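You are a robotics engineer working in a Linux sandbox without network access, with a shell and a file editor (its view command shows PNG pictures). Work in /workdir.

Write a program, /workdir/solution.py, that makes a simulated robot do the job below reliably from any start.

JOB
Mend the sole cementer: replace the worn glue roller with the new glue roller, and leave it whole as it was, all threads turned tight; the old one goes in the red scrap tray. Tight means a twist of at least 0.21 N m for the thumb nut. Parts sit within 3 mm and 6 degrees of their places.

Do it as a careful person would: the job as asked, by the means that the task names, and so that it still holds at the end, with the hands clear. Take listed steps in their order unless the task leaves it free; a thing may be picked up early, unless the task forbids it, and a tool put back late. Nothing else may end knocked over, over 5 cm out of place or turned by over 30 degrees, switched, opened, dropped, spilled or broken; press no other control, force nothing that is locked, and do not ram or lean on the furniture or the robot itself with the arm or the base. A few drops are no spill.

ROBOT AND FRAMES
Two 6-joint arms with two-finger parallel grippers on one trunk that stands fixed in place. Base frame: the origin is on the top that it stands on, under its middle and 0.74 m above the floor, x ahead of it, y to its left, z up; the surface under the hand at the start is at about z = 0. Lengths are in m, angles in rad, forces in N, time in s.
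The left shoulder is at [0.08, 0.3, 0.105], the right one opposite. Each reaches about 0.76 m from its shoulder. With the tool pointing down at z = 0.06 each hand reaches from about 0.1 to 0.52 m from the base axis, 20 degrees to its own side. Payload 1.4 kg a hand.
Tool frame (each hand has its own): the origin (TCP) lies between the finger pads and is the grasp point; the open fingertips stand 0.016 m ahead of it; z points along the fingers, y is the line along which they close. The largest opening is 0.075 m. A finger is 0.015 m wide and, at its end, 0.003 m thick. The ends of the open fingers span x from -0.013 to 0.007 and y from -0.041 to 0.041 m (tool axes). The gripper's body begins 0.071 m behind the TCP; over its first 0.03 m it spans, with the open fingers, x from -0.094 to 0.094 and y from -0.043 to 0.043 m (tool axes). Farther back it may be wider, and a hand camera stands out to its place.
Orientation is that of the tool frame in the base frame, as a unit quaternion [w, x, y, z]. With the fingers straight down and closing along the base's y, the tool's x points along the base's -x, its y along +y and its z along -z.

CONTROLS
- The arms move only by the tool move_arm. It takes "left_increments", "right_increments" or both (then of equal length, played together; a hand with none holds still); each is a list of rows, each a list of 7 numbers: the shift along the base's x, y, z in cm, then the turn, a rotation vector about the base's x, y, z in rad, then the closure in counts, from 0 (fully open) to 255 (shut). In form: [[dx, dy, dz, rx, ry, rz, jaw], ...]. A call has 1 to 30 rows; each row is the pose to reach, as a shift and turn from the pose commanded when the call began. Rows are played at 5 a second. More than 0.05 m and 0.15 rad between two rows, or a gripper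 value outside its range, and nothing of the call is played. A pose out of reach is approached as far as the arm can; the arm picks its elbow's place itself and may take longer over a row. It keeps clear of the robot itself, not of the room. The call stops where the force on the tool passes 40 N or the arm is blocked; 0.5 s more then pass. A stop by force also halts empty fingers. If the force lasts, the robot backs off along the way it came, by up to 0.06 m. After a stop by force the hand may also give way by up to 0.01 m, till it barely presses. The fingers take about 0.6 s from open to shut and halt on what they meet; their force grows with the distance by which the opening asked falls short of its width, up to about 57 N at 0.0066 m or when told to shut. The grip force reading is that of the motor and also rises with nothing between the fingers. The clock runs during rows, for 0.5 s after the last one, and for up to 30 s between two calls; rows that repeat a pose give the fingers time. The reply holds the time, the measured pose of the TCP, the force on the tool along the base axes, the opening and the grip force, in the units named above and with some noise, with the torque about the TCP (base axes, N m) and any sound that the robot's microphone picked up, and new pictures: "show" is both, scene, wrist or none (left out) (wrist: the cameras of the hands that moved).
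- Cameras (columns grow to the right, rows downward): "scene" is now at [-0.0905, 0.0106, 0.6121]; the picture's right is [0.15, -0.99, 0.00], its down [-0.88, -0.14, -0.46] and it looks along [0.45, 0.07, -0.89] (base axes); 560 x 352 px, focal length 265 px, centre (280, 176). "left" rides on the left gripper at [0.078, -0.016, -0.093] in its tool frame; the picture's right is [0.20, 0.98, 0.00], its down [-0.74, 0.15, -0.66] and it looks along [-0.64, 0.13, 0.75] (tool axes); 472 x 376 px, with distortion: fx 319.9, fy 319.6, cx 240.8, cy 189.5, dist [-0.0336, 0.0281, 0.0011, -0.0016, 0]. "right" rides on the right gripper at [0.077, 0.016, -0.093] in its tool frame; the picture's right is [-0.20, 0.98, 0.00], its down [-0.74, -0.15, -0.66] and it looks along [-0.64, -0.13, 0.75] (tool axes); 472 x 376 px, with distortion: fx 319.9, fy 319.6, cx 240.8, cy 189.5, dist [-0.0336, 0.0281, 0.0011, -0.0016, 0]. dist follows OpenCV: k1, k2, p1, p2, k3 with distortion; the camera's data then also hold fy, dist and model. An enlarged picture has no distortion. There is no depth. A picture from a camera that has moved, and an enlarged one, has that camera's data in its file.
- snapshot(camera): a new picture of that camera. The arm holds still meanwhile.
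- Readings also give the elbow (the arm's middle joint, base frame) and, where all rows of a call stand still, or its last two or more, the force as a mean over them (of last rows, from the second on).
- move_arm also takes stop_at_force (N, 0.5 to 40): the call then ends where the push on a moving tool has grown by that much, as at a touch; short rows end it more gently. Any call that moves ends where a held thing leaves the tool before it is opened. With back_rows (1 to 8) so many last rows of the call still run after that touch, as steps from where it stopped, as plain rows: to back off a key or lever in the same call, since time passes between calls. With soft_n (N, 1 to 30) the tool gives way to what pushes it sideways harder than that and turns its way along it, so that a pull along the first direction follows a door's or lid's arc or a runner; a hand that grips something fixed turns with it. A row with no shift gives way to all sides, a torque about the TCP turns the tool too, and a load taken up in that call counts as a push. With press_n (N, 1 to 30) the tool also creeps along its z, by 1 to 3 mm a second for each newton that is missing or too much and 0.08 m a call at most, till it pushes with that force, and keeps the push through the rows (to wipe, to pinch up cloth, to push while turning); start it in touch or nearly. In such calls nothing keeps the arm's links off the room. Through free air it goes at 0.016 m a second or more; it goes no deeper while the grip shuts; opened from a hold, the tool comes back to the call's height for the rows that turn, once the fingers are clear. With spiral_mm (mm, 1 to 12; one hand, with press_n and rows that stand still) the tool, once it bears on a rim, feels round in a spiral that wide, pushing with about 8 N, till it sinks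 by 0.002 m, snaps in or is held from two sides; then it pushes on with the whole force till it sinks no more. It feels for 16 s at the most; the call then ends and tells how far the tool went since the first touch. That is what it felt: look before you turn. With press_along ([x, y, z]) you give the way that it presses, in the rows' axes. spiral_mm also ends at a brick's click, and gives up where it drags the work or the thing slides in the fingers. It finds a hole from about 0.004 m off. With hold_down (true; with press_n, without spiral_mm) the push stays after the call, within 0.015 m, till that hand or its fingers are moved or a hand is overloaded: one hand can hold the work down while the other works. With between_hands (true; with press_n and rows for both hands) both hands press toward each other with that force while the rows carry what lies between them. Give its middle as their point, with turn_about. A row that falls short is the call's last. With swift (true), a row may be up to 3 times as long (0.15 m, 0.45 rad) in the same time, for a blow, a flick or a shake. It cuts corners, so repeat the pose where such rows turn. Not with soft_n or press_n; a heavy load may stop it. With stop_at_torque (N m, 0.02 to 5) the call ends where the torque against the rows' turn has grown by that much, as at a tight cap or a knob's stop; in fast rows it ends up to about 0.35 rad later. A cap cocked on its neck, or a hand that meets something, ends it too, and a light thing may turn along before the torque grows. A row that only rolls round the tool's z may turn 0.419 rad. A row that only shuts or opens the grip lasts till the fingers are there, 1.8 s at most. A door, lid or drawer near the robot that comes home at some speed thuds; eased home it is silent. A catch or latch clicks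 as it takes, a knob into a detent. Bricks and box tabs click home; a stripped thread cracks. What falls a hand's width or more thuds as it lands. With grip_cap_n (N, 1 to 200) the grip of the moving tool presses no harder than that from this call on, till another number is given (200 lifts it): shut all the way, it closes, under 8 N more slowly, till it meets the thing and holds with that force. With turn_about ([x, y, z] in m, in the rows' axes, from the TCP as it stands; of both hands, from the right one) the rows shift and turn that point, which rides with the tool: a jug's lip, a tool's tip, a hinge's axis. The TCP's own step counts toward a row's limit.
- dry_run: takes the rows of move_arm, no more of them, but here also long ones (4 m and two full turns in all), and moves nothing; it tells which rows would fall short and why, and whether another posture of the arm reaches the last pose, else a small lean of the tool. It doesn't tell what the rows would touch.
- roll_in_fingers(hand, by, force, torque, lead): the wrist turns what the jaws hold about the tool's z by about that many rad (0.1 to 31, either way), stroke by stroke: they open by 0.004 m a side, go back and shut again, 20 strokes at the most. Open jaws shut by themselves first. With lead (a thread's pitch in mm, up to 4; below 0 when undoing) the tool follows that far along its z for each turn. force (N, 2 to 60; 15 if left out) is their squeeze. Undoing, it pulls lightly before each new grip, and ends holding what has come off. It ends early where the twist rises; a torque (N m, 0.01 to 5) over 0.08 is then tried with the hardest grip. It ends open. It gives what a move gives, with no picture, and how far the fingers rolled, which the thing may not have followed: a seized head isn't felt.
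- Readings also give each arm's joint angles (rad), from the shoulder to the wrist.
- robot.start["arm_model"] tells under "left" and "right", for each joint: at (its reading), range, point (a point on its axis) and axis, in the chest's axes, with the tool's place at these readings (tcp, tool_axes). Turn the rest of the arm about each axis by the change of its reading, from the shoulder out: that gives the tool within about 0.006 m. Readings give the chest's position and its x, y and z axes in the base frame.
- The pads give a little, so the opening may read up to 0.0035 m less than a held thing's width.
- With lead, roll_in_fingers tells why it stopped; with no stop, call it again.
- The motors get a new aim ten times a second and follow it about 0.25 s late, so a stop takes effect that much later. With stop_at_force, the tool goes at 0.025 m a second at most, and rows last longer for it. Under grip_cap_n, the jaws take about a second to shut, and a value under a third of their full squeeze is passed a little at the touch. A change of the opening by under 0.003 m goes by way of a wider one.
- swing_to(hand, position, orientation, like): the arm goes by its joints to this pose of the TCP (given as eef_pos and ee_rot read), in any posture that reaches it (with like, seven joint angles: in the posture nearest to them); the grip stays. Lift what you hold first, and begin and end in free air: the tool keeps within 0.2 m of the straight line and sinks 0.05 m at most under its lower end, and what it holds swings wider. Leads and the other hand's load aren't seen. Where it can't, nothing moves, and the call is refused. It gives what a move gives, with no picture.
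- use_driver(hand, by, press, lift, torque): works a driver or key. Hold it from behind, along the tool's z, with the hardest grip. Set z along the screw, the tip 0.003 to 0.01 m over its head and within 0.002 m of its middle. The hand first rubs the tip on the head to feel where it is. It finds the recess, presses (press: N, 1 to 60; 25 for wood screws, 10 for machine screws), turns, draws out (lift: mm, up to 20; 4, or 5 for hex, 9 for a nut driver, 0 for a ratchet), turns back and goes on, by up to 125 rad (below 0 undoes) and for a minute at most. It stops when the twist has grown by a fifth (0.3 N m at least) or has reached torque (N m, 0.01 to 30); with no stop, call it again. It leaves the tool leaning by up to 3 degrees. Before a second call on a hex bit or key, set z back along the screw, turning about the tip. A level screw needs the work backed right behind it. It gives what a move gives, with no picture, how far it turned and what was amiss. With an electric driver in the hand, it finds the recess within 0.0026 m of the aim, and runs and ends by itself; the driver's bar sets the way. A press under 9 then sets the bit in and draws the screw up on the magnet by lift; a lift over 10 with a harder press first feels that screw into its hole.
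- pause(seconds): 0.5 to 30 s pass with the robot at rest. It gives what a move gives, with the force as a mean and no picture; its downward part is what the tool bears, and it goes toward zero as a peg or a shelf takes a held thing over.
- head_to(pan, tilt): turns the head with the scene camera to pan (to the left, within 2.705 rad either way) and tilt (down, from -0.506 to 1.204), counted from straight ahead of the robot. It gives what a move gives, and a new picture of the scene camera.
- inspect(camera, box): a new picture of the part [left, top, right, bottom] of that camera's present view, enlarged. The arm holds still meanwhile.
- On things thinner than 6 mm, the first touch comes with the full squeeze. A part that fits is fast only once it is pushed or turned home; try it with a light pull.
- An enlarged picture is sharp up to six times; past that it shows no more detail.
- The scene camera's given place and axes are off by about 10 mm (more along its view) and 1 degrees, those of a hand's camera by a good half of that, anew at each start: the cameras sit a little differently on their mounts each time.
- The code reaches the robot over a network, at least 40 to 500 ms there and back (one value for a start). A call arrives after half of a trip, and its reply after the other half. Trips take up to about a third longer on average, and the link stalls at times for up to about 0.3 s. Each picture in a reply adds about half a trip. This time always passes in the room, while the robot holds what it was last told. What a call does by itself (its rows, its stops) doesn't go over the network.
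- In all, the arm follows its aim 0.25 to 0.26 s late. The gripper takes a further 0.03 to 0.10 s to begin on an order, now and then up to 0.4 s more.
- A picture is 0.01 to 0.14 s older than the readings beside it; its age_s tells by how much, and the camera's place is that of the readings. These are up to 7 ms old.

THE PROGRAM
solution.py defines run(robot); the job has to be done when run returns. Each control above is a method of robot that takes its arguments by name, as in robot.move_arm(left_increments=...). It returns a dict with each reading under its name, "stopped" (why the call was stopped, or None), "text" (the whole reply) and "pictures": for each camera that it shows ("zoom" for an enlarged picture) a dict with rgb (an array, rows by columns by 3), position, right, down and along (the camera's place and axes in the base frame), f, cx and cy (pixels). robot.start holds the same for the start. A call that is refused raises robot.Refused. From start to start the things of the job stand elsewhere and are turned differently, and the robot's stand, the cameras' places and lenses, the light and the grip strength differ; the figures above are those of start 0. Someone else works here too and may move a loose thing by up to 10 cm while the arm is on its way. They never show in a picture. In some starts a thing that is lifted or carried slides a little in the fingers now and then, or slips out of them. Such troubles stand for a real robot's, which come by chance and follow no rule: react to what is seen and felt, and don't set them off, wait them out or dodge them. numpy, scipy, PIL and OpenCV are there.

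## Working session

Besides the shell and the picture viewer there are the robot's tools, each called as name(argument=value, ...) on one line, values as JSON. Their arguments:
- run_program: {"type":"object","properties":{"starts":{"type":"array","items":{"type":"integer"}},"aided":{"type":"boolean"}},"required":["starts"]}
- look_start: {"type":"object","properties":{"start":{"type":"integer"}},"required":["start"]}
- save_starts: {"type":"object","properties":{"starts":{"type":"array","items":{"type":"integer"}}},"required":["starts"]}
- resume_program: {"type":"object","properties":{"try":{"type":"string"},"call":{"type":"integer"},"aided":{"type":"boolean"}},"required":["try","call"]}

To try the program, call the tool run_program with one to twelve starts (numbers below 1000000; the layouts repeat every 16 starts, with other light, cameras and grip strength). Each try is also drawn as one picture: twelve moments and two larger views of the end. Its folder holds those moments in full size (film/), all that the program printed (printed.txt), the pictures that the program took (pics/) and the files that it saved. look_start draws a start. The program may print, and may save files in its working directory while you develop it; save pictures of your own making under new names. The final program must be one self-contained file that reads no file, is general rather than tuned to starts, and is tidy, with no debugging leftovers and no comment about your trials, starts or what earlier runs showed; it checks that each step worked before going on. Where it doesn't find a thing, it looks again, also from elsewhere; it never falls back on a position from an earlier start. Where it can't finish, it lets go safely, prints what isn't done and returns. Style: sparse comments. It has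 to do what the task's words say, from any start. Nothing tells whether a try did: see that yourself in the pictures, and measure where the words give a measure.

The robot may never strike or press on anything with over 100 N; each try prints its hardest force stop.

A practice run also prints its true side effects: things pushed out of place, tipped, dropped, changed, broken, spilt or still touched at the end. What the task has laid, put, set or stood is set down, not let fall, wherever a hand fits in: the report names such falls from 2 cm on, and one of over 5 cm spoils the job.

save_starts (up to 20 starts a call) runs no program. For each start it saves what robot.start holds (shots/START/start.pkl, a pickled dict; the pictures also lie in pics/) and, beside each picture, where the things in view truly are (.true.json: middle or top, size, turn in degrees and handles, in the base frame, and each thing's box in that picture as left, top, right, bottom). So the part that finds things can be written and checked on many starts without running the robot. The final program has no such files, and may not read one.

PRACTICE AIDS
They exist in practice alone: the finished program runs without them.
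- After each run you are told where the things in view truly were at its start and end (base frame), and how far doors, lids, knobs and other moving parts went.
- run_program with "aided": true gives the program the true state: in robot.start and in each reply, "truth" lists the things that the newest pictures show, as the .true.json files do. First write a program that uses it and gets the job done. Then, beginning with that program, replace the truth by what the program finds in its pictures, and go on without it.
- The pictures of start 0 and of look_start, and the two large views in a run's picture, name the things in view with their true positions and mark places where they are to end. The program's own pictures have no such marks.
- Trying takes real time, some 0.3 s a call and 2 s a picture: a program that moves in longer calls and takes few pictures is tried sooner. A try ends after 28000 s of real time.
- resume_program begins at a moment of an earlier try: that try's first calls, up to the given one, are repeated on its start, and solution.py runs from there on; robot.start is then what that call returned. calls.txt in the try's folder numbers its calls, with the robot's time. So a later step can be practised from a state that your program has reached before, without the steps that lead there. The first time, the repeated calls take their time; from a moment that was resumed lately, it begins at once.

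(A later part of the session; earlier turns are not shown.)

View /workdir/tmp/a.png

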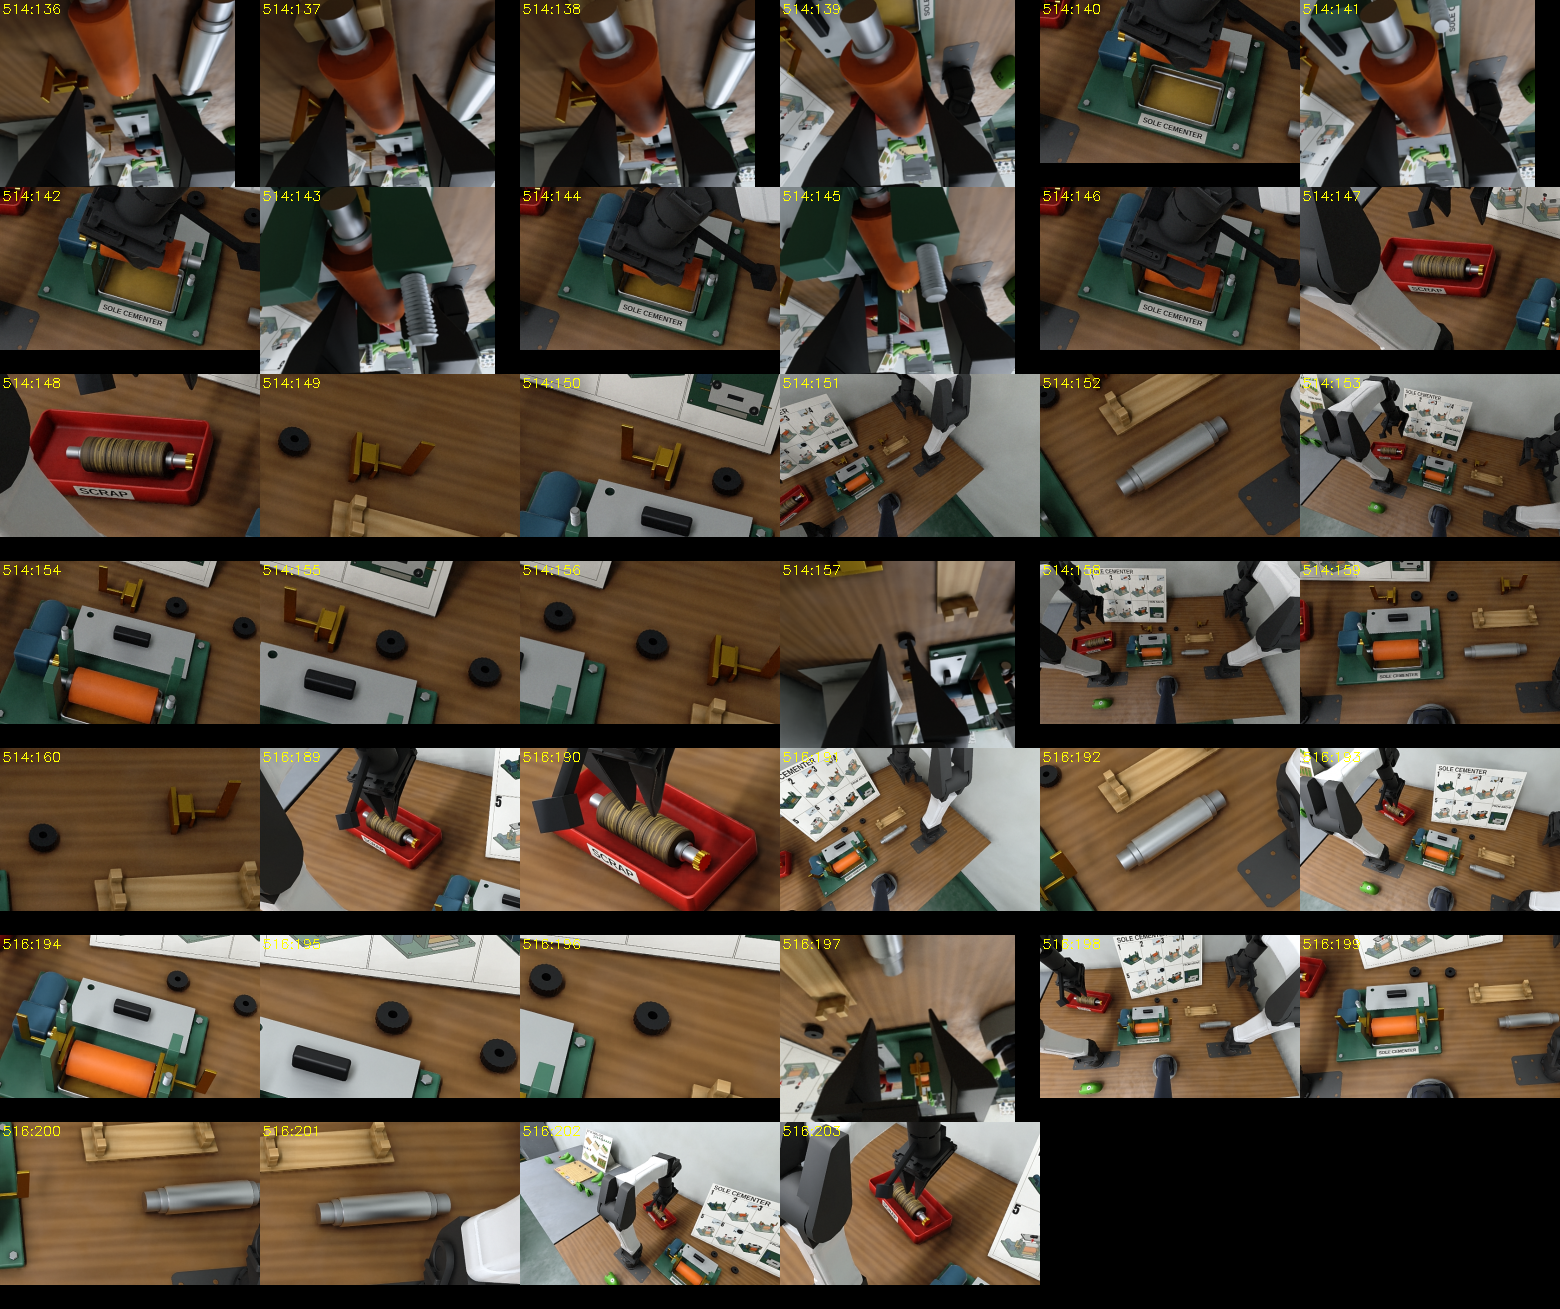

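```bash
cd /workdir && cat src/e_world.py; cat resume.py | head -60; cat build.sh; cat devfoot.py | head -80
```

```text
# ---------------------------------------------------------------- looking

# A patch of colour: how unlikely it is, where it lies, the point of the thing that it shows, and to within how many mm.
Patch = namedtuple("Patch", "oddness spot middle doubt")


class Bench:
    """What is known of the things on the bench, and the ways to look at them."""

    def __init__(self, robot):
        self.link = Link(robot)
        left, right = self.arms = [Arm(self.link, name) for name in ("left", "right")]
        self.worn, self.new = GlueRoller("worn", left, (172, 130)), GlueRoller("new", right, (-30, -235))
        self.nuts = [Nut(left, (170, -50)), Nut(right, (170, -145))]
        self.upper = [Block(right, (172, -235)), Block(left, (172, 40)), PressureRoller(right, (0, -235)),
                      Plate(left, (100, -3)), *self.nuts]
        self.frame = Thing("sole cementer", FRAME, [("green", (37, 20, 12), 170)],
                           riders=[(part.shape, part.seat) for part in (self.worn, *self.upper)])
        self.cradle = Thing("cradle", CRADLE, [("orange", (0, 0, 30), 68)], riders=[(self.new.shape, pose(Z * 0.03))])
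        self.tray = Thing("scrap tray", TRAY, [("red", (0, 0, 15), 155)], twofold=True, heave=1.5)
        self.leaflet = Thing("leaflet", LEAFLET, [("green", (-84, -154, 0), 45)], lies=[turn(Y * 54 * DEG) @ -Z])
        self.stand = Thing("robot", STAND, T=np.eye(4))
        self.loose = [self.tray, self.worn, self.new, *self.upper]
        self.parts = [self.frame, self.cradle, self.leaflet, self.stand, *self.loose]
        self.head_mount = self.head_error = np.eye(4)
        self.wide = View(robot.start["pictures"]["scene"])

    def known(self, without=()):
        for arm in self.arms:
            if arm.load:
                arm.load.T = arm.T @ arm.load.held
        return [thing for thing in self.parts if thing.T is not None and thing not in without]

    def missing(self):
        return [thing for thing in self.loose if thing.T is None]

    def bodies(self, without=()):
        return [(thing.shape, thing.T) for thing in self.known(without)]

    def home(self, part):
        return self.frame.T @ part.seat

    def misfit(self, part):
        """How far a part is from its seat, in the machine's axes."""
        return gap(part.aligned(inv(self.frame.T) @ part.T, part.seat), part.seat)

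    def head_view(self, picture):
        view = View(picture)
        view.T = view.read @ self.head_error
        view.hidden = view.cover([cloud for arm in self.arms for cloud in arm.limbs()], round(0.005 * view.f))
        return view

    def face(self, point):
        way = point - self.wide.eye
        pan, tilt = np.arctan2(way[1], way[0]), min(np.arctan2(-way[2], norm(way[:2])), 1.2)
        self.head_error = self.head_mount
        self.wide = self.head_view(self.link.call("head_to", pan=float(pan), tilt=float(tilt))["pictures"]["scene"])
        if self.frame.T is not None:
            self.head_error = inv(self.wide.read) @ self.registered(self.wide, 5).T
        return self.wide

    def closeup(self, points, margin=1.1):
        if angle(points.mean(0) - self.wide.eye, self.wide.T[:3, 2]) > 24 * DEG:
            self.face(points.mean(0))
        pixels, size = self.wide.project(points), self.wide.size
        half = size / 2 * np.clip((np.ptp(pixels, axis=0) * margin / size).max(), 1 / 6, 1)
        middle = np.clip((pixels.min(0) + pixels.max(0)) / 2, half, size - half)
        box = [int(round(edge)) for edge in (*(middle - half), *(middle + half))]
        return self.head_view(self.link.call("inspect", camera="scene", box=box)["pictures"]["zoom"])

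    def hand_view(self, arm):
        view = View(self.link.call("snapshot", camera=arm.name)["pictures"][arm.name])
        view.T = arm.mount
        root = np.r_[FINGER[[0, 12]], [(-75, 2, -62), (6, 45, -62)]]
        pieces = FINGER[3:9], FINGER[[1, 3, 8, 10]], FINGER[[0, 1, 10, 11]], FINGER[[0, 11, 12]], root
        clouds = [points * MM for piece in pieces for points in fingers(arm.width, np.r_[piece, piece * [1, 0, 1]])]
        view.hidden = view.cover([*clouds, list(product((-0.1, 0), (-0.1, 0.1), [-0.064]))], 3)
        view.T = arm.T @ arm.mount
        return view

    def calibrate_mount(self, arm):
        """Tell from the fingers' silhouettes how the camera sits on the hand."""
        view = View(self.link.call("snapshot", camera=arm.name)["pictures"][arm.name])
        view.T = stated = inv(arm.read_pose()) @ view.read
        shape = [Outline("black", points) for points in fingers(arm.width)]
        fit = Fit([view], [(shape, np.eye(4))], stated, spread([3.5, 3.5, 7], 0.4))
        arm.mount = inv(fit.motion) @ stated
        note("mount", arm.name, fit.match, fit.motion)
        return fit.match > 0.65

    def landmarks(self, but=None):
        """The bodies of the frame and of the parts that sit in it, and those of all else."""
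        machine = [self.frame] + [part for part in self.loose if part.seated and part is not but]
        return [(part.shape, part.T) for part in machine], self.bodies(machine)

    def sight(self, arm):
        """Take a picture with the hand camera and correct the arm's pose by the machine in it."""
        view, T = self.hand_view(arm), arm.T
        bodies, others = self.landmarks()
        doubt = arm.doubt() + np.diag(spread(1, 0.3) ** 2)
        for width in (1.3, 2, 3):
            fit = Fit([view], bodies, pose(T[:3, 3]), width ** 2 * doubt, others)
            if fit.match > 0.48 and fit.size > 40:
                arm.learn(inv(fit.motion) @ T, fit.covariance)
                view.T = inv(fit.motion) @ view.T
                break
        note("sight", f"{arm.name} n={fit.size:.0f} w={width} sd={np.sqrt(np.diag(fit.covariance))[:3].max()/MM:.1f}", fit.match, pose(-fit.step[:3], turn(-fit.step[3:])), view, bodies, others)
        return view

    def registered(self, view, mm, but=None):
        """A view from the head, set right by the machine in it."""
        bodies, others = self.landmarks(but)
        fit = Fit([view], bodies, self.frame.T, spread([mm, mm, 1.2], 0.2), others)
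        if fit.match > 0.4:
            view.T = inv(fit.motion) @ view.T
        note("watch", mm, fit.match, pose(fit.step[:3], turn(fit.step[3:])))
        return view

    def watch(self, part):
        view = self.closeup(np.r_[apply(part.T, part.corners), apply(self.frame.T, self.frame.corners)], 1.05)
        return self.registered(view, 3, part)

    def measure(self, thing, views, doubt):
        """Fit a thing to the views; tell whether it was there."""
        others, fit = self.bodies([thing]), None
        holders = [arm for arm in self.arms if arm.load is thing]
        frame = pose(thing.T[:3, 3], self.frame.T[:3, :3])
        for width, enough in ((1, 0.72), (3, 0.45 if holders else 0), (7, 0)):
            again = Fit(views, [(thing.shape, thing.T)], frame, width * doubt, others)
            if not fit or again.match > fit.match + 0.05:
                fit = again
            if fit.match >= enough:
                break
        found = fit.match > min(0.34 + 15 * norm(fit.step[:3]), 0.43) and fit.size >= 10
        for view in views:
            note("measure", f"{thing.name} n={fit.size:.0f}", fit.match, pose(fit.step[:3], turn(fit.step[3:])), view, [(thing.shape, fit.motion @ thing.T)], others)
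        if found:
            thing.T = thing.aligned(fit.motion @ thing.T, thing.T)
            for arm in holders:
                thing.held = inv(arm.T) @ thing.T
        check(self, thing)
        return found or fit.size < 10

    def expect(self, thing, views, doubt):
        if not self.measure(thing, views, doubt):
            if all(arm.load is not thing for arm in self.arms):
                thing.lose()
            raise Trouble(f"the {thing.name} is not where it was")

    def settled(self, thing, T):
        """A pose set level on the low, flat ground under it, if it is nearly so."""
        down = min((S[:3, :3] @ lie for S in thing.spins(T) for lie in thing.lies), key=lambda down: down[2])
        level = thing.aligned(pose(T[:3, 3], swing(down, -Z) @ T[:3, :3]), T)
        tilt = norm(apply(level, thing.corners) - apply(T, thing.corners)).max()
        floor = np.median(Relief(self.known([thing])).under(apply(level, thing.sample)))
        level = thing.resting(level, floor)
        return level if tilt < 0.005 and floor < 0.02 and -0.006 < level[2, 3] - T[2, 3] < 0.011 else T

    def confirm(self, thing):
        """Tell from the head whether a thing still lies where it was left."""
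        thing.T = self.settled(thing, thing.T)
        view = self.closeup(apply(thing.T, thing.corners), 2)
        there = self.measure(thing, [view], spread([2.5, 2.5, 0.3], [0.5, 0.5, 3]))
        thing.T = thing.way_round(thing.T, view)
        return there

    def patches(self, view, thing):
        """Patches of a thing's colours that nothing known accounts for."""
        found = []
        for colour, middle, size in thing.marks:
            alike = [apply(T, solid.corners()) for shape, T in self.bodies([thing]) for solid in shape
                     if solid.colour == "paper" or norm(tint(COLOURS[solid.colour]) - tint(COLOURS[colour])) < 0.15]
            mask = cv2.morphologyEx(view.mask(colour) & (1 - view.cover(alike, 3)), cv2.MORPH_CLOSE, np.ones((5, 5)))
            _, _, stats, centres = cv2.connectedComponentsWithStats(mask)
            for area, spot in zip(stats[1:, 4], view.on_plane(centres, 0.03)[1:]):
                oddness = abs(np.log(area / (size * MM * view.f / norm(spot - view.eye)) ** 2))
                if oddness < 2.2 and abs(spot[0] - 0.25) < 0.4 and abs(spot[1]) < 0.65:
                    far = 0 if thing.last is None else norm(spot[:2] - thing.last[:2, 3]) / 0.2
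                    found.append(Patch(oddness + far, spot, np.multiply(middle, MM), 2 + size * (1 + oddness) / 10))
        return found

    def guesses(self, view, thing, patch, down, ground):
        """Yield poses of a thing at rest that put its mark on a patch, with how well their edges fit."""
        ray, others = patch.spot - view.eye, self.bodies([thing])
        line = view.eye + np.outer((np.arange(0.19, 0, -0.003) - view.eye[2]) / ray[2], ray)
        points = np.r_[thing.corners, thing.sample] - patch.middle
        yaws = np.arange(-180, 180, 12) * DEG
        if thing.twofold:
            yaws = yaws[::2] / 2 + (0 if thing.last is None else yaw_of(thing.last))
        if thing.axis is not None and abs(thing.axis @ down) > 0.99:
            yaws = [0]
        for yaw in yaws:
            R = turn(Z * yaw) @ swing(down, -Z)
            air = np.array([ground.headroom(line[:, None] + points @ R.T),
                            line[:, 2] + (points @ R[2]).min() - ground.under(line)])
            lands = (air[:, :-1] > 0.0015) & (air[:, 1:] <= 0.0015) & (air[:, 1:] > -0.005)
            for point in line[1:][lands.any(0)]:
                T = pose(point - R @ patch.middle, R)
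                trace = Trace(view, thing.bodies(T), others)
                if len(trace.points) > 10:
                    tries = RNG.standard_normal((500, 6)) * spread([patch.doubt, patch.doubt, 0], [1, 1, 5])
                    reach = max(4, patch.doubt * MM / 4 * view.f / norm(point - view.eye))
                    scores = trace.scores(pose(point), tries, reach) / (trace.weight[:260].sum() + 7)
                    step = tries[scores.argmax()]
                    yield scores.max(), thing.aligned(pose(point + step[:3], turn(step[3:])) @ pose(-point) @ T, T)

    def rate(self, view, thing, T, doubt):
        """Fit a pose to a view and rate it by its edges, the colours between them and how much of it shows."""
        others = self.bodies([thing])
        doubt = spread([doubt, doubt, thing.heave], [thing.wobble, thing.wobble, 5])
        fit = Fit([view], thing.bodies(T), pose(T[:3, 3]), doubt, others)
        T = thing.way_round(thing.aligned(fit.motion @ T, T), view)
        pixels = view.project(apply(T, thing.sample))
        (near, _, own, _), (far, *_) = (cast(view, pixels, bodies) for bodies in (thing.bodies(T), others))
        seen = view.shows(pixels) & (near < far)
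        off = norm((view.lookup(view.tint, pixels) + (0.13, 0, 0) - own) * (0.5, 1, 1))
        alike = (seen & (off < 0.13 + 0.35 * norm(own[:, 1:]))).sum() / (seen.sum() + 1)
        return fit.match * min(1, alike / 0.7) * min(1, seen.mean() / 0.5) ** 0.5 * thing.credit(T), T

    def find(self, view, thing, patch):
        """The pose of a thing that best explains a patch, with its rating."""
        ground, results = Relief(self.known([thing]) if isinstance(thing, Part) else []), [(0, None)]
        for odds, down in thing.attitudes():
            if odds <= 0.9 and any(match > 0.62 for match, _ in results):
                break
            guesses = sorted(self.guesses(view, thing, patch, down, ground), key=lambda guess: -guess[0])
            ratings = [self.rate(view, thing, T, 4 + patch.doubt / 3) for _, T in guesses[:3]]
            results += [(odds * match, T) for match, T in ratings]
        match, T = max(results, key=lambda result: result[0])
        note("find", f"{thing.name} odd={patch.oddness:.1f}", match, T, view, thing.bodies(T) if T is not None else None, self.bodies([thing]))
        return match, T

    def candidates(self, thing, view, enlarge=False):
        """Yield rated poses at which a view may show a thing."""
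        places = []
        if thing.last is not None:
            if Relief(self.known([thing])).headroom(apply(thing.last, thing.surface)) < 0.01:
                places.append(self.settled(thing, thing.last))
            if isinstance(thing, Part) and norm((thing.last - self.home(thing))[:2, 3]) < 0.05:
                places.append(shifted(self.home(thing), Z * 0.004))
        for T in places:
            close = self.closeup(apply(T, thing.corners), 2) if enlarge else view
            match, T = self.rate(close, thing, T, 5)
            note("recall", thing.name, match, T, close, thing.bodies(T), self.bodies([thing]))
            yield match, T
        for patch in sorted(self.patches(view, thing), key=lambda patch: patch.oddness)[:4]:
            around = patch.spot + unit(CUBE) * norm(thing.corners - patch.middle).max()
            yield self.find(self.closeup(around, 1.5) if enlarge else view, thing, patch)

    def survey(self, thing):
        """Yield what the head finds of a thing ahead and to either side."""
        for y in (0, 0.36, -0.36):
            middle = np.array([0.24, y, 0])
            view = self.face(middle)
            if isinstance(thing, Part):
                view = self.closeup(middle + CUBE * (0.22, 0.25, 0), 1)
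            yield from self.candidates(thing, view, enlarge=thing is not self.leaflet)

    def choose(self, thing, candidates):
        """Take a thing to be at the best of some poses, asking less of it the longer the search lasts."""
        best, chosen = thing.proof, None
        for count, (match, T) in enumerate(candidates):
            if match > best:
                best, chosen = match, T
            if best > max(0.64 - 0.01 * count, 0.5):
                break
        if chosen is None:
            thing.proof = max(thing.proof - 0.04, 0.3)
        else:
            thing.T = self.settled(thing, chosen)
        return chosen is not None

    def locate_things(self):
        """Find the machine, make its foot the world's level, and find what stands round it."""
        if not self.choose(self.frame, self.survey(self.frame)):
            raise Trouble("the sole cementer is nowhere to be seen")
        T = self.frame.T
        view = self.closeup(apply(T, self.frame.corners))
        fit = Fit([view], self.frame.bodies(T), T, spread(8, 1.5))
        T = fit.motion @ T
        self.frame.T = pose(view.on_plane(view.project(T[:3, 3]), 0)[0], turn(Z * yaw_of(T)))
        self.head_mount = self.head_error = inv(view.read) @ self.frame.T @ inv(T) @ view.T
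        note("machine", "", fit.match, self.frame.T)
        for nut in self.nuts:
            heading = nut.arm.bearing(self.home(nut)[:3, 3]) + nut.arm.side * np.pi / 2
            nut.seat = spun(nut.seat, Z * (heading - yaw_of(T)))
        for part in (self.worn, *self.upper):
            part.T, part.seated = self.home(part), True
        for thing in (self.cradle, self.leaflet):
            self.choose(thing, self.survey(thing))
        if self.cradle.T is not None:
            self.new.T = shifted(self.cradle.T, Z * 0.03)
# resume.py RUNGLOB step [last] [first] -> writes res.py (give it to build.sh), prints the call number
import sys,glob,pickle,base64,zlib
d=glob.glob('runs/'+sys.argv[1])[-1]; R=pickle.load(open(d+'/log.pkl','rb')); s=R['states'][int(sys.argv[2])]
n=len(open(d+'/calls.txt').read().strip().split('\n')); last=int(open(d+'/calls.txt').read().strip().split('\n')[-1].split()[0])
D=dict(state=s)
if len(sys.argv)>4: D['first']=int(sys.argv[4])
open('res.py','w').write(f"\nimport pickle,base64,zlib\nRESUME=pickle.loads(zlib.decompress(base64.b64decode({base64.b64encode(zlib.compress(pickle.dumps(D)))!r})))\nLAST={sys.argv[3] if len(sys.argv)>3 else 99}\n")
print(d,'call',s['call']+last-len(R['log']))
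#!/bin/bash
cd /workdir; cat src/*.py $1 devfoot.py > solution.py; python3 -m py_compile solution.py

# ---- dev
import pickle, re, time, traceback, copy
np.set_printoptions(precision=1, suppress=True, linewidth=200)
LOG = []; NOTES = []; LINES = []; TRUTH = {}
def say(*a):
    LINES.append(f"[{len(LOG)}] " + " ".join(str(x) for x in a))
def mmdeg(s): return np.r_[s[:3] / MM, s[3:] / DEG]
def note(kind, name, match, T=None, view=None, bodies=None, others=()):
    say(f"#{len(NOTES)}" if view is not None and bodies else "", kind, name, "%.2f" % match, mmdeg(gap(T, np.eye(4))) if T is not None else "")
    if view is not None and bodies:
        pack = lambda bs: [([(type(s).__name__, s.__dict__) for s in sh], T) for sh, T in bs]
        NOTES.append(dict(kind=kind, name=name, match=match, call=view.call, cam=view.cam, T=view.T.copy(), hidden=cv2.imencode('.png', view.hidden)[1], bodies=pack(bodies), others=pack(others)))
_vi = View.__init__
def _vinit(self, p):
    _vi(self, p); self.call, self.cam = p.get('call'), p.get('cam')
View.__init__ = _vinit
def truth(name):
    return [(np.round(np.array(t['centre']) * 1e3).astype(int).tolist(), t['yaw'], t['tilt']) for t in TRUTH.get('last', []) if t['name'] == name and 'centre' in t]
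STATES = {}
def check(b, part):
    T = pose([.175, .07, 0]) @ inv(b.frame.T) @ part.T; c = apply(T, (part.corners.min(0) + part.corners.max(0)) / 2)
    ts = [t for t in TRUTH.get('last', []) if t['name'] == part.name and 'centre' in t]
    mine = f"at {c / MM} rot {rotvec(T[:3, :3]) / DEG}"
    if not ts: return say('   check', part.name, mine)
    t = min(ts, key=lambda t: norm(t['centre'] - c))
    say('   check', part.name, mine, 'err', (c - t['centre']) / MM, 'true yaw/tilt', t['yaw'], t['tilt'])
AK = 'q aim bias play travel opening sightings mount states inverse weights load_width'.split()
PK = 'T last held seated slack tight wrench seat tries handled'.split()
def staged(b, rounds):
    first = 0; TRUTH['b'] = b
    if globals().get('RESUME'):
        s = RESUME['state']; first = s['k']
        for a, d in zip(b.arms, s['arms']): a.__dict__.update(d); a.load = b.parts[d['load']] if d['load'] is not None else None
        for p, d in zip(b.parts, s['parts']): p.__dict__.update(d); p.gripped = d['gripped'] and Grip(*d['gripped'])
        b.__dict__.update(s['bench'])
    for k in list(rounds)[first:]:
        STATES[k] = copy.deepcopy(dict(k=k, call=len(LOG), readings={x: y for x, y in b.link.readings.items() if x != 'pictures'},
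            bench={x: y for x, y in b.__dict__.items() if isinstance(y, np.ndarray)},
            arms=[{**{x: getattr(a, x) for x in AK if hasattr(a, x)}, 'load': b.parts.index(a.load) if a.load else None} for a in b.arms],
            parts=[{**{x: getattr(p, x) for x in PK if hasattr(p, x)}, 'gripped': getattr(p, 'gripped', None) and tuple(p.gripped)} for p in b.parts]))
        if k > globals().get('LAST', 99): raise KeyboardInterrupt
        say(f"===== round {k} t={b.link.readings['time']}")
        yield k
if globals().get('RESUME'): Mechanic.locate_things = lambda s: None
class Spy:
    def __init__(s, r):
        s.r = r; s.start = r.start; s.Refused = r.Refused
        if globals().get('RESUME'): s.start = {**RESUME['state']['readings'], **r.start, **s.snapshot(camera='scene')}
    def __getattr__(s, name):
        def f(**k):
            if name == 'move_arm' and globals().get('inject') and not TRUTH.get('busy'):
                TRUTH['busy'] = True; r = inject(s, k); TRUTH['busy'] = False
                if r: return r
            r = getattr(s.r, name)(**k)
            for c, p in r.get('pictures', {}).items(): p['call'], p['cam'] = len(LOG), c
            q = dict(r); q['pictures'] = {c: {**p, 'rgb': cv2.imencode('.jpg', np.ascontiguousarray(p['rgb'][..., ::-1]), [1, 97, cv2.IMWRITE_JPEG_SAMPLING_FACTOR, cv2.IMWRITE_JPEG_SAMPLING_FACTOR_444])[1]} for c, p in r.get('pictures', {}).items()}
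            LOG.append((name, k, q))
            if name not in ('snapshot', 'inspect', 'dry_run'): TRUTH['last'] = []
            if r.get('truth') and r.get('pictures'): TRUTH['last'] = TRUTH.get('last', []) + [t for t in r['truth'] if t not in TRUTH.get('last', [])]
            ex = [l for l in r['text'].split('\n') if not re.match(r'(every row|left_|right_|chest|time|head|left joints allow|right joints allow|taken|[\d.]+ times|.*mean over)', l)]
            if ex or r['stopped']: say('   >>', name, r['stopped'], ex)
            return r
        return f
_run = globals().get('trial') or run
def run(robot):
    t0 = time.time(); c0 = time.process_time()
    spy = Spy(robot)
    try: _run(spy)
    except KeyboardInterrupt: pass
    except Exception: say(traceback.format_exc()); print('CRASH')
    finally:
        say('real %.0f cpu %.0f' % (time.time() - t0, time.process_time() - c0))
        open('log.txt', 'w').write('\n'.join(LINES) + '\n')
        pickle.dump(dict(start={k: v for k, v in spy.start.items()}, log=LOG, notes=NOTES, states=STATES), open('log.pkl', 'wb'))
```

```bash
cd /workdir && cat src/d_arm.py; tail -c 600 res.py; echo; grep -n "pressure" runs/026_start234/log.txt | tail -12; ls runs | grep -E "^02[123]" | tr '\n' ' '
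```

```text
# ---------------------------------------------------------------- arms

class Link:
    """The robot's controls, with the newest readings."""

    def __init__(self, robot):
        self.robot = robot
        self.readings = dict(robot.start)

    def call(self, name, **arguments):
        try:
            reply = getattr(self.robot, name)(**arguments)
        except self.robot.Refused as refusal:
            raise Trouble(f"{name} was refused: {refusal}") from refusal
        self.readings.update(reply)
        return reply


class Arm:
    """One arm, driven in world poses by way of what its camera has shown about its readings."""

    STICTION = np.array([0.28, 0.47, 0.47, 0.35, 0.35, 0.33]) * DEG
    STIFFNESS = np.array([80, 80, 80, 10, 10, 10])
    OPEN = 0.075

    def __init__(self, link, name):
        self.link, self.name, self.side = link, name, 1 if name == "left" else -1
        model = link.readings["arm_model"][name]
        self.used = norm(np.array(model["axis"])) > 0.5
        self.axes, self.points, self.zero, self.limits = (np.array(model[key], float)[self.used]
                                                          for key in ("axis", "point", "at", "range"))
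        self.chest = pose(link.readings["chest position"])
        self.shoulder = apply(self.chest, self.points[0])
        self.flange = pose(model["tcp"], turn(rotvec(np.array(model["tool_axes"]).T)))
        self.q = self.aim = self.solve(self.read_pose(), self.zero)
        self.bias = np.zeros(6)
        self.play = np.zeros(6)
        self.travel = np.zeros(6)
        self.opening = self.OPEN
        self.sightings = []
        self.mount = None
        self.load, self.load_width = None, 0

    def reading(self, key):
        return np.array(self.link.readings[f"{self.name}_{key}"], float)

    def read_pose(self):
        return pose(self.reading("eef_pos"), Rotation.from_quat(np.roll(self.reading("ee_rot"), -1)).as_matrix())

    @property
    def width(self):
        return float(self.reading("width"))

    @property
    def T(self):
        return nudged(self.forward(self.q)[0], self.error(self.q))

    def forward(self, q):
        T, axes, points = self.chest, [], []
        for axis, point, R in zip(unit(self.axes), self.points, turn(unit(self.axes) * (q - self.zero)[:, None])):
            axes.append(T[:3, :3] @ axis)
            points.append(apply(T, point))
            T = T @ pose(point - R @ point, R)
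        T = T @ self.flange
        return T, np.c_[np.cross(axes, T[:3, 3] - points), axes].T

    def solve(self, T, q):
        for _ in range(30):
            here, J = self.forward(q)
            step = np.linalg.solve(J.T @ J + 1e-5 * np.eye(6), J.T @ gap(T, here))
            q = q + step / max(1, 2 * abs(step).max())
            if abs(step).max() < 1e-4:
                break
        return q

    def joints_for(self, T, q):
        for _ in range(3):
            q = self.solve(nudged(T, -self.error(q)), q)
        return q

    def reaches(self, T, margin=0.04):
        q = self.joints_for(T, self.zero)
        inside = (q > self.limits[:, 0] + margin) & (q < self.limits[:, 1] - margin)
        return inside.all() and norm(gap(T, nudged(self.forward(q)[0], self.error(q)))) < 0.01

    def serves(self, point):
        """Whether a point is far enough from where the other arm rests."""
        return point[1] * self.side > -0.18

    def sweep(self, goal):
        """Poses from here to a goal as the joints would go, at an evenly changing height."""
        start, end = self.T, self.joints_for(goal, self.zero)
        count = int(max(abs(end - self.q).max() / 0.12, norm(gap(goal, start)[:3]) / 0.02)) + 2
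        way = [nudged(self.forward(q)[0], self.error(q)) for q in np.linspace(self.q, end, count)]
        return [shifted(T, Z * (z - T[2, 3])) for T, z in zip(way, np.linspace(start[2, 3], goal[2, 3], count))]

    def tipped(self, T, angle):
        """T with the fingers leaning farther away from the shoulder, which lets the arm reach higher."""
        return nudged(T, np.r_[0, 0, 0, unit(np.cross(T[:3, 3] - self.shoulder, Z)) * angle])

    def limbs(self):
        """Clouds of points round the arm's links and its hand."""
        T = self.T
        joints = [self.shoulder, self.reading("elbow"), *apply(T, [(-0.045, 0, -0.25), (-0.045, 0, -0.19)])]
        ball = np.r_[unit(CUBE), np.eye(3), -np.eye(3)] * 0.047
        return [*(np.r_[a + ball, b + ball] for a, b in zip(joints, joints[1:])),
                *(apply(T, box.corners()) for box in hand(self.width / MM))]

    def bearing(self, point):
        return np.arctan2(*(point - self.shoulder)[1::-1])

    # The error of the readings is a Gaussian process: fixed offsets of the joints, the base and the
    # camera, a part that drifts with posture, the gears' play, and a part that any motion renews.

    def state(self, q):
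        T, J = self.forward(q)
        base = np.c_[np.r_[X, 0, 0, 0] * 0.01, np.r_[Y, 0, 0, 0] * 0.01, np.r_[Z, 0, 0, 0] * 0.001]
        tool = np.kron(np.eye(2), T[:3, :3]) * spread(0.7, 0.4)
        fixed = np.c_[J * 2.2 * DEG, J * self.play * 0.2 * DEG, base, tool]
        return q, self.travel + abs(q - self.q), J, fixed

    @staticmethod
    def kernel(these, those):
        (qa, ta, Ja, Fa), (qb, tb, Jb, Fb) = (map(np.array, zip(*states)) for states in (these, those))
        drift = (0.35 * DEG) ** 2 * np.exp(-0.5 * (((qa[:, None] - qb) * [1, 4, 3, 3, 2, 0.7]) ** 2).sum(-1))
        fresh = (0.15 * DEG) ** 2 * np.exp(-abs(ta[:, None] - tb) / (3 * DEG))
        blocks = np.einsum("aij,abj,bkj->aibk", Ja, drift[..., None] + fresh, Jb)
        return blocks.reshape(6 * len(qa), -1) + np.vstack(Fa) @ np.vstack(Fb).T

    def error(self, q):
        if not self.sightings:
            return np.zeros(6)
        return self.kernel([self.state(q)], self.states) @ self.weights

    def doubt(self):
        now = [self.state(self.q)]
        if not self.sightings:
            return self.kernel(now, now)
        cross = self.kernel(now, self.states)
        return self.kernel(now, now) - cross @ self.inverse @ cross.T

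    def learn(self, T, covariance):
        noise = covariance + np.diag(spread(0.15, 0.06) ** 2)
        self.sightings.append((self.state(self.q), gap(T, self.forward(self.q)[0]), noise))
        del self.sightings[8:-40]
        self.states, errors, noises = zip(*self.sightings)
        self.inverse = np.linalg.inv(self.kernel(self.states, self.states) + block_diag(*noises))
        self.weights = self.inverse @ np.concatenate(errors)

    def sag(self, q):
        """How far the joints give under the load."""
        if not self.load:
            return np.zeros(6)
        T, J = self.forward(q)
        lever = T[:3, :3] @ apply(self.load.held, self.load.centroid)
        return self.load.weight * J.T @ np.r_[Z, np.cross(lever, Z)] / self.STIFFNESS

    @property
    def lead(self):
        return self.aim - self.q - self.bias - self.sag(self.q)

    def follow(self, path, **options):
        """Play world poses as rows. Each joint is led by as much as its friction holds it back."""
        q, lead, aims = self.q, np.clip(self.lead, -self.STICTION, self.STICTION), []
        for T in path:
            goal = self.joints_for(T, q)
            q, lead = goal, np.clip(lead + 3 * (goal - q), -self.STICTION, self.STICTION)
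            aims.append(q + lead + self.bias + self.sag(q))
        return self.drive(aims, **options)

    def rows(self, poses):
        start = self.forward(self.aim)[0]
        jaw = float(np.clip(255 * (1 - self.opening / self.OPEN), 0, 255))
        rows = [[*map(float, gap(T, start) * [100, 100, 100, 1, 1, 1]), jaw] for T in poses]
        return {f"{self.name}_increments": rows}

    def clears_body(self, path):
        """Ask the robot whether the arm can go along a path, and a little inward, without meeting its body."""
        path = [*path, shifted(path[-1], unit(self.shoulder - path[-1][:3, 3]) * (0.008, 0.008, 0))]
        joints = [self.q]
        for stretch in np.array_split(path, min(len(path), 30)):
            joints.append(self.joints_for(stretch[-1], joints[-1]))
        reply = self.link.call("dry_run", **self.rows(self.forward(q)[0] for q in joints[1:]))
        return "would meet" not in reply["text"]

    def drive(self, aims, opening=None, touch=False, **options):
        """Send joint aims. Unless the hand may touch something, what they miss is learnt as a bias."""
        if opening is not None:
            self.opening = opening
        poses = [self.forward(self.aim)[0]]
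        for aim in aims:
            poses += between(poses[-1], self.forward(aim)[0], 0.048, 0.4 if options.get("swift") else 0.145)
        reply = self.link.call("move_arm", **self.rows(poses[1:]), **options)
        q = self.solve(self.read_pose(), self.reading("joint angles")[self.used])
        self.travel = self.travel + abs(q - self.q)
        self.play = np.clip(self.play + (q - self.q) / (0.25 * DEG), -1, 1)
        self.q, self.aim = q, aims[-1]
        if reply["stopped"] or "out of reach" in reply["text"]:
            self.aim = q
        elif not touch:
            self.bias = self.bias + 0.6 * (self.lead - np.clip(self.lead, -self.STICTION, self.STICTION))
        if self.load and self.width < 0.6 * self.load_width:
            self.load.T = self.T @ self.load.held
            self.load.lose()
            name, self.load = self.load.name, None
            raise Trouble(f"the {name} slipped out of the fingers")
        return reply

    def move(self, *goals, pace=0.03, **options):
        path = [self.T]
        for goal in goals:
            path += between(path[-1], goal, pace, 0.13)
        for stretch in np.array_split(path[1:], (len(path) + 25) // 27):
            reply = self.follow(stretch, **options)
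            if reply["stopped"]:
                raise Trouble(f"the {self.name} arm was stopped: {reply['stopped']}")
        return reply

    def settle(self, goal, points=((0, 0, 0),), within=1.0 * MM, tries=4):
        """Creep until these points of the tool are at their places."""
        bias = self.bias
        for _ in range(tries):
            if norm((apply(goal, points) - apply(self.T, points)) * [1, 1, 0.6]).max() < within:
                break
            self.follow([goal])
            self.bias = np.clip(self.bias, bias - 0.5 * DEG, bias + 0.5 * DEG)

    def grip(self, opening):
        """Let the joints go slack where they are, then move the fingers."""
        return self.drive([self.q + self.bias] * 2, opening, touch=True)

 = arm.load; say('TEST', PLAN[0])
    try: _insert(self, arm)
    finally:
        PLAN.pop(0); part.seated = False
        if not PLAN: raise KeyboardInterrupt
def wiggle(arm, goal):
    import sys
    if PLAN[0][1] and sys._getframe(1).f_code.co_name == 'insert': _wiggle(arm, goal); say('WIGGLE', arm.reading('contact_force'))
def push(self, arm, goal, allowed):
    arm.move(goal, pace=0.004, touch=True); say('push %.1f' % (self.lag(arm, goal) / MM)); return self.lag(arm, goal) < 0.008
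Mechanic.hover, Mechanic.insert, Mechanic.wiggle, Mechanic.push = hover, insert, staticmethod(wiggle), push

597:[519] #244 measure pressure roller n=95 0.73 [ 0.3  1.8  0.6 -0.3  0.  -0.3]
598:[519] #245 measure pressure roller n=95 0.73 [ 0.3  1.8  0.6 -0.3  0.  -0.3]
599:[519]    check pressure roller at [176.   70.  147.2] rot [ 0.5 -0.1 -0.1] err [0.  0.  0.2] true yaw/tilt -90.0 7
604:[522] #247 measure pressure roller n=96 0.68 [-0.1  0.2 -0.2  0.1 -0.   0.2]
605:[522] #248 measure pressure roller n=96 0.68 [-0.1  0.2 -0.2  0.1 -0.   0.2]
606:[522]    check pressure roller at [173.5  70.7 162.1] rot [ 0.5 -0.1  0.5] err [ 0.5 -0.3  0.1] true yaw/tilt -90.0 7
610:[527] #250 measure pressure roller n=89 0.76 [-0.1 -0.1 -0.1 -0.1 -0.  -0.2]
611:[527] #251 measure pressure roller n=89 0.76 [-0.1 -0.1 -0.1 -0.1 -0.  -0.2]
612:[527]    check pressure roller at [175.1  71.  129.6] rot [-0.5  0.3 -0.2] err [ 0.1 -0.   0.6] true yaw/tilt -90.0 8
621:[541] #253 measure pressure roller n=108 0.82 [ 0.5 -0.9 -1.4 -0.6 -0.   0.2]
622:[541] #254 measure pressure roller n=108 0.82 [ 0.5 -0.9 -1.4 -0.6 -0.   0.2]
623:[541]    check pressure roller at [175.6  69.4  97.7] rot [ 0.2 -0.3  0. ] err [ 0.6  0.4 -0.3] true yaw/tilt -90.0 8
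021_start224 021_start225 021_start226 021_start227 021_start228 021_start229 021_start230 021_start231 021_start232 021_start233 021_start304 021_start309 022_start309 023_start230 023_start234 023_start235 023_start236 023_start237 023_start238 023_start239 023_start240 023_start241 023_start242 023_start243 023_start309 
```

```bash
cd /workdir && python3 - <<'E'
import glob,re
for d in sorted(glob.glob('runs/019_*')+glob.glob('runs/021_*')+glob.glob('runs/023_*')+glob.glob('runs/018_*')):
    try: L=open(d+'/log.txt').read().split('\n')
    except: continue
    idx=[i for i,l in enumerate(L) if '----- fit pressure' in l]
    for i in idx:
        j=next((k for k in range(i+1,len(L)) if '=====' in L[k]),len(L))
        ch=[l for l in L[i:j] if 'check pressure' in l]
        if ch: print(d[5:],ch[-1][:140])
E
cut -c1-300 res.py | tail -22; grep -n "=====\|-----" runs/023_start234/log.txt | head -40
```

```text
018_start200 [647]    check pressure roller at [175.3  70.3  97.9] rot [ 0.  -0.1 -0. ] err [ 0.3  0.3 -0.1] true yaw/tilt -90.0 10
018_start201 [843]    check pressure roller at [175.   70.   97.9] rot [-0.  -0.3  0.1] err [-0.   0.  -0.1] true yaw/tilt -90.0 8
018_start202 [708]    check pressure roller at [ 176.8 -164.7   27.8] rot [-0.3  0.4  0.2] err [-0.2  0.3 -0.2] true yaw/tilt -90.0 11
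018_start202 [790]    check pressure roller at [175.6  70.3  97.9] rot [-0.  -0.   0.1] err [-0.4  0.3 -0.1] true yaw/tilt -90.0 8
018_start203 [586]    check pressure roller at [175.7  70.4  97.9] rot [ 0.  -0.1  0.1] err [-0.3  0.4 -0.1] true yaw/tilt -90.0 9
018_start207 [641]    check pressure roller at [175.5  70.7  97.8] rot [0.1 0.  0.1] err [-0.5 -0.3 -0.2] true yaw/tilt -90.0 8
018_start208 [588]    check pressure roller at [ 167.3 -165.3   27.1] rot [-0.4  0.4  0.8] err [-1.7  2.7  0.1] true yaw/tilt -90.0 10
018_start208 [633]    check pressure roller at [175.   70.6  97.5] rot [ 0.2 -0.1 -0.1] err [-0.   0.6 -0.5] true yaw/tilt -90.0 23
018_start211 [821]    check pressure roller at [175.6  70.6  97.8] rot [-0.1 -0.1  0. ] err [-0.4 -0.4 -0.2] true yaw/tilt -90.0 7
019_start212 [1264]    check pressure roller at [175.5  70.3  97.8] rot [ 0.  -0.1  0.2] err [-0.5  0.3 -0.2] true yaw/tilt -90.0 10
019_start213 [625]    check pressure roller at [175.2  70.6  97.7] rot [ 0.2 -0.2  0.2] err [ 0.2 -0.4 -0.3] true yaw/tilt -90.0 8
019_start214 [607]    check pressure roller at [175.3  69.7  97.8] rot [ 0.  -0.3  0.3] err [ 0.3 -0.3 -0.2] true yaw/tilt -90.0 8
019_start215 [570]    check pressure roller at [ 172.6 -157.5   13.1] rot [-1.3  0.2 -0. ] err [-0.4  9.5 -3.9] true yaw/tilt -90.0 11
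019_start215 [615]    check pressure roller at [175.5  70.7  97.8] rot [0.1 0.1 0.2] err [ 0.5 -0.3 -0.2] true yaw/tilt -90.0 9
019_start216 [670]    check pressure roller at [174.5  70.9  97.7] rot [ 0.1 -0.1  0.1] err [ 0.5 -0.1 -0.3] true yaw/tilt -90.0 8
019_start217 [636]    check pressure roller at [ 177.4 -166.6   17. ] rot [-0.1  0.3 -0.6] err [-9.6 77.4  0. ] true yaw/tilt -85.0 64
019_start217 [680]    check pressure roller at [174.8  70.1  97.8] rot [0.1 0.1 0.1] err [-0.2  0.1 -0.2] true yaw/tilt -90.0 67
019_start218 [789]    check pressure roller at [174.5  70.8  98. ] rot [ 0.  -0.2  0.2] err [-0.5 -0.2 -0. ] true yaw/tilt -90.0 11
019_start219 [792]    check pressure roller at [175.4  70.4  97.9] rot [0.1 0.3 0.3] err [ 0.4  0.4 -0.1] true yaw/tilt -90.0 9
019_start220 [533]    check pressure roller at [174.6  70.4  97.7] rot [ 0.  -0.1  0.2] err [ 0.6  0.4 -0.3] true yaw/tilt -90.0 9
019_start221 [578]    check pressure roller at [175.4  70.8  99.3] rot [ 1.1 -0.2 -0. ] err [ 0.4 -0.2 -0.7] true yaw/tilt -90.0 11
019_start223 [677]    check pressure roller at [175.2  70.7  97.6] rot [ 0.2 -0.1  0.2] err [ 0.2 -0.3 -0.4] true yaw/tilt -90.0 8
021_start224 [613]    check pressure roller at [175.5  70.6  98. ] rot [-0.2 -0.3 -0. ] err [-0.5 -0.4 -0. ] true yaw/tilt -90.0 9
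021_start225 [541]    check pressure roller at [174.8  70.9  97.8] rot [-0.1 -0.1  0.1] err [-0.2 -0.1 -0.2] true yaw/tilt -90.0 8
021_start226 [570]    check pressure roller at [175.6  70.8  97.9] rot [-0.1 -0.4  0. ] err [-0.4 -0.2 -0.1] true yaw/tilt -90.0 8
021_start227 [538]    check pressure roller at [174.5  70.3  97.2] rot [ 0.7 -0.2  0.2] err [ 0.5 -0.7 -0.8] true yaw/tilt -90.0 8
021_start228 [554]    check pressure roller at [175.4  70.6  97.9] rot [-0.2 -0.1  0.1] err [ 0.4 -0.4 -0.1] true yaw/tilt -90.0 10
021_start229 [592]    check pressure roller at [175.6  70.7  97.8] rot [-0.1  0.1  0.1] err [-0.4 -0.3 -0.2] true yaw/tilt -90.0 9
021_start230 [535]    check pressure roller at [174.7  70.4  97.3] rot [ 0.8 -0.2  0.3] err [-0.3 -0.6 -0.7] true yaw/tilt -90.0 9
021_start231 [536]    check pressure roller at [175.2  70.4  97.8] rot [ 0.2 -0.   0.2] err [ 0.2  0.4 -0.2] true yaw/tilt -90.0 8
021_start232 [561]    check pressure roller at [174.4  70.1  98. ] rot [-0.1 -0.1  0.1] err [ 0.4  0.1 -0. ] true yaw/tilt -90.0 9
021_start233 [541]    check pressure roller at [174.6  70.6  97.9] rot [-0.2 -0.1 -0. ] err [-0.4 -0.4 -0.1] true yaw/tilt -90.0 8
021_start304 [632]    check pressure roller at [174.8  70.4  97.8] rot [-0.  -0.3  0.1] err [-0.2  0.4 -0.2] true yaw/tilt -90.0 8
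021_start309 [564]    check pressure roller at [ 174.2 -167.7   17. ] rot [-0.1 -0.1 -0.3] err [-1.8 94.3 -0. ] true yaw/tilt -89.0 44
021_start309 [583]    check pressure roller at [ 176.4 -260.6   16.8] rot [0.7 0.1 0.8] err [ 0.4  1.4 -0.2] true yaw/tilt -89.0 44
021_start309 [608]    check pressure roller at [ 176.7 -260.7   17.2] rot [0.7 0.1 0.9] err [0.7 1.3 0.2] true yaw/tilt -89.0 44
021_start309 [700]    check pressure roller at [174.8  70.1  97.5] rot [0.7 0.  0.2] err [-0.2  0.1 -0.5] true yaw/tilt -90.0 53
023_start230 [562]    check pressure roller at [ 179.1 -165.4   17. ] rot [-0.1 -0.   0.4] err [ 5.1 54.6  0. ] true yaw/tilt -116.0 163
023_start230 [667]    check pressure roller at [174.8  70.3  97.1] rot [ 0.8 -0.1  0.4] err [ 0.8 -0.7 -0.9] true yaw/tilt -90.0 159
023_start234 [615]    check pressure roller at [175.6  70.5  97.8] rot [ 0.1 -0.2  0.1] err [ 0.6  0.5 -0.2] true yaw/tilt -90.0 9
023_start235 [609]    check pressure roller at [175.5  69.3  97.6] rot [ 0.7 -0.2  0.3] err [ 0.5 -0.7 -0.4] true yaw/tilt -90.0 9
023_start236 [599]    check pressure roller at [174.7  70.4  98.2] rot [-0.2 -0.1  0.1] err [-0.3 -0.6  0.2] true yaw/tilt -90.0 8
023_start237 [570]    check pressure roller at [ 178.7 -165.2   28.6] rot [ 0.   0.1 -0.3] err [-0.3  0.8 -0.4] true yaw/tilt -90.0 10
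023_start237 [641]    check pressure roller at [ 167.5 -165.8   13.9] rot [ 2.2  1.6 30.2] err [-1.5  4.2 -3.1] true yaw/tilt -60.0 157
023_start237 [690]    check pressure roller at [175.5  70.3  97.9] rot [-0.1 -0.   0.1] err [-0.5  0.3 -0.1] true yaw/tilt -90.0 158
023_start238 [824]    check pressure roller at [ 178.6 -163.    29.7] rot [ 0.4 -0.6 -0. ] err [-0.4  1.   0.7] true yaw/tilt -90.0 10
023_start238 [872]    check pressure roller at [175.   70.   97.3] rot [ 0.8 -0.1  0.2] err [ 0.   0.  -0.7] true yaw/tilt -90.0 49
023_start239 [623]    check pressure roller at [175.6  70.4  97.4] rot [ 0.7 -0.1  0.2] err [-0.4 -0.6 -0.6] true yaw/tilt -90.0 8
023_start240 [673]    check pressure roller at [175.3  69.7  97.5] rot [0.7 0.1 0. ] err [ 0.3 -0.3 -0.5] true yaw/tilt -90.0 10
023_start241 [599]    check pressure roller at [175.4  70.5  97.7] rot [ 0.2 -0.1  0.2] err [ 0.4 -0.5 -0.3] true yaw/tilt -90.0 8
023_start242 [653]    check pressure roller at [174.8  70.7  98. ] rot [-0.1 -0.1  0.1] err [-0.2 -0.3  0. ] true yaw/tilt -90.0 8
023_start243 [593]    check pressure roller at [174.5  70.7  97.9] rot [-0.  -0.1  0.1] err [ 0.5 -0.3 -0.1] true yaw/tilt -90.0 8
023_start309 [613]    check pressure roller at [175.1  70.5  98. ] rot [-0.  -0.2  0.1] err [ 0.1  0.5 -0. ] true yaw/tilt -90.0 9
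RESUME=pickle.loads(zlib.decompress(base64.b64decode(b'eJzMvHk8lFH7P25fyxYVkrVQIVv2+9inhSyhSFmHITuDEApZkrIXspW0UIhkaQ6h0CaylC1lSSRFSJbvZIaeRx8Pfn/95tWra+4573Nd7+uc+zrvc25DIEW88hzJwutMXCSlu4eFBzruTJxQJOmpuEN0kRRWFg4OcdoKZJE0bmgLazsnW/eFVmp3D2cXF7R13OFICg+0t0dcpIik6D5xHg87R7S7Ao+dBw/Gwp3HwonHZg+PlTf+j
LAST=19

# dev: put the pressure roller in again and again, off centre, without and with the wiggle
PLAN = [(2, 0), (2, 1), (-2, 0), (-2, 1), (1.5, 1), (-1.5, 1), (2.5, 1), (0, 1), (0, 1)]
_hover, _insert, _wiggle = Mechanic.hover, Mechanic.insert, Mechanic.wiggle
def hover(self, arm, gate, scatter):
    seat = shifted(_hover(self, arm, gate, scatter), Y * PLAN[0][0] * MM)
    arm.settle(shifted(seat, Z * (gate + 0.0025)), within=0.5 * MM)
    return seat
def insert(self, arm):
    part = arm.load; say('TEST', PLAN[0])
    try: _insert(self, arm)
    finally:
        PLAN.pop(0); part.seated = False
        if not PLAN: raise KeyboardInterrupt
def wiggle(arm, goal):
    import sys
    if PLAN[0][1] and sys._getframe(1).f_code.co_name == 'insert': _wiggle(arm, goal); say('WIGGLE', arm.reading('contact_force'))
def push(self, arm, goal, allowed):
    arm.move(goal, pace=0.004, touch=True); say('push %.1f' % (self.lag(arm, goal) / MM)); return self.lag(arm, goal) < 0.008
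Mechanic.hover, Mechanic.insert, Mechanic.wiggle, Mechanic.push = hover, insert, staticmethod(wiggle), push
7:[6] ===== round 0 t=9.1
32:[31] ----- park thumb nut
81:[117] ===== round 1 t=250.0
90:[124] ----- park thumb nut
137:[208] ===== round 2 t=442.7
148:[217] ----- park bridge plate
172:[239] ===== round 3 t=480.6
186:[251] ----- park pressure roller
210:[275] ===== round 4 t=524.6
226:[290] ----- park gap block
253:[317] ===== round 5 t=574.9
273:[335] ----- park gap block
298:[357] ===== round 6 t=623.5
320:[377] ----- scrap worn glue roller
348:[401] ===== round 7 t=680.4
372:[422] ----- fit new glue roller
424:[466] ===== round 8 t=759.6
444:[483] ----- fit gap block
486:[515] ===== round 9 t=821.2
504:[530] ----- fit gap block
553:[571] ===== round 10 t=888.6
569:[584] ----- fit pressure roller
608:[615] ===== round 11 t=941.1
620:[624] ----- fit bridge plate
659:[654] ===== round 12 t=986.5
669:[661] ----- fit thumb nut
739:[755] ===== round 13 t=1213.0
747:[760] ----- fit thumb nut
813:[848] ===== round 14 t=1425.1
```

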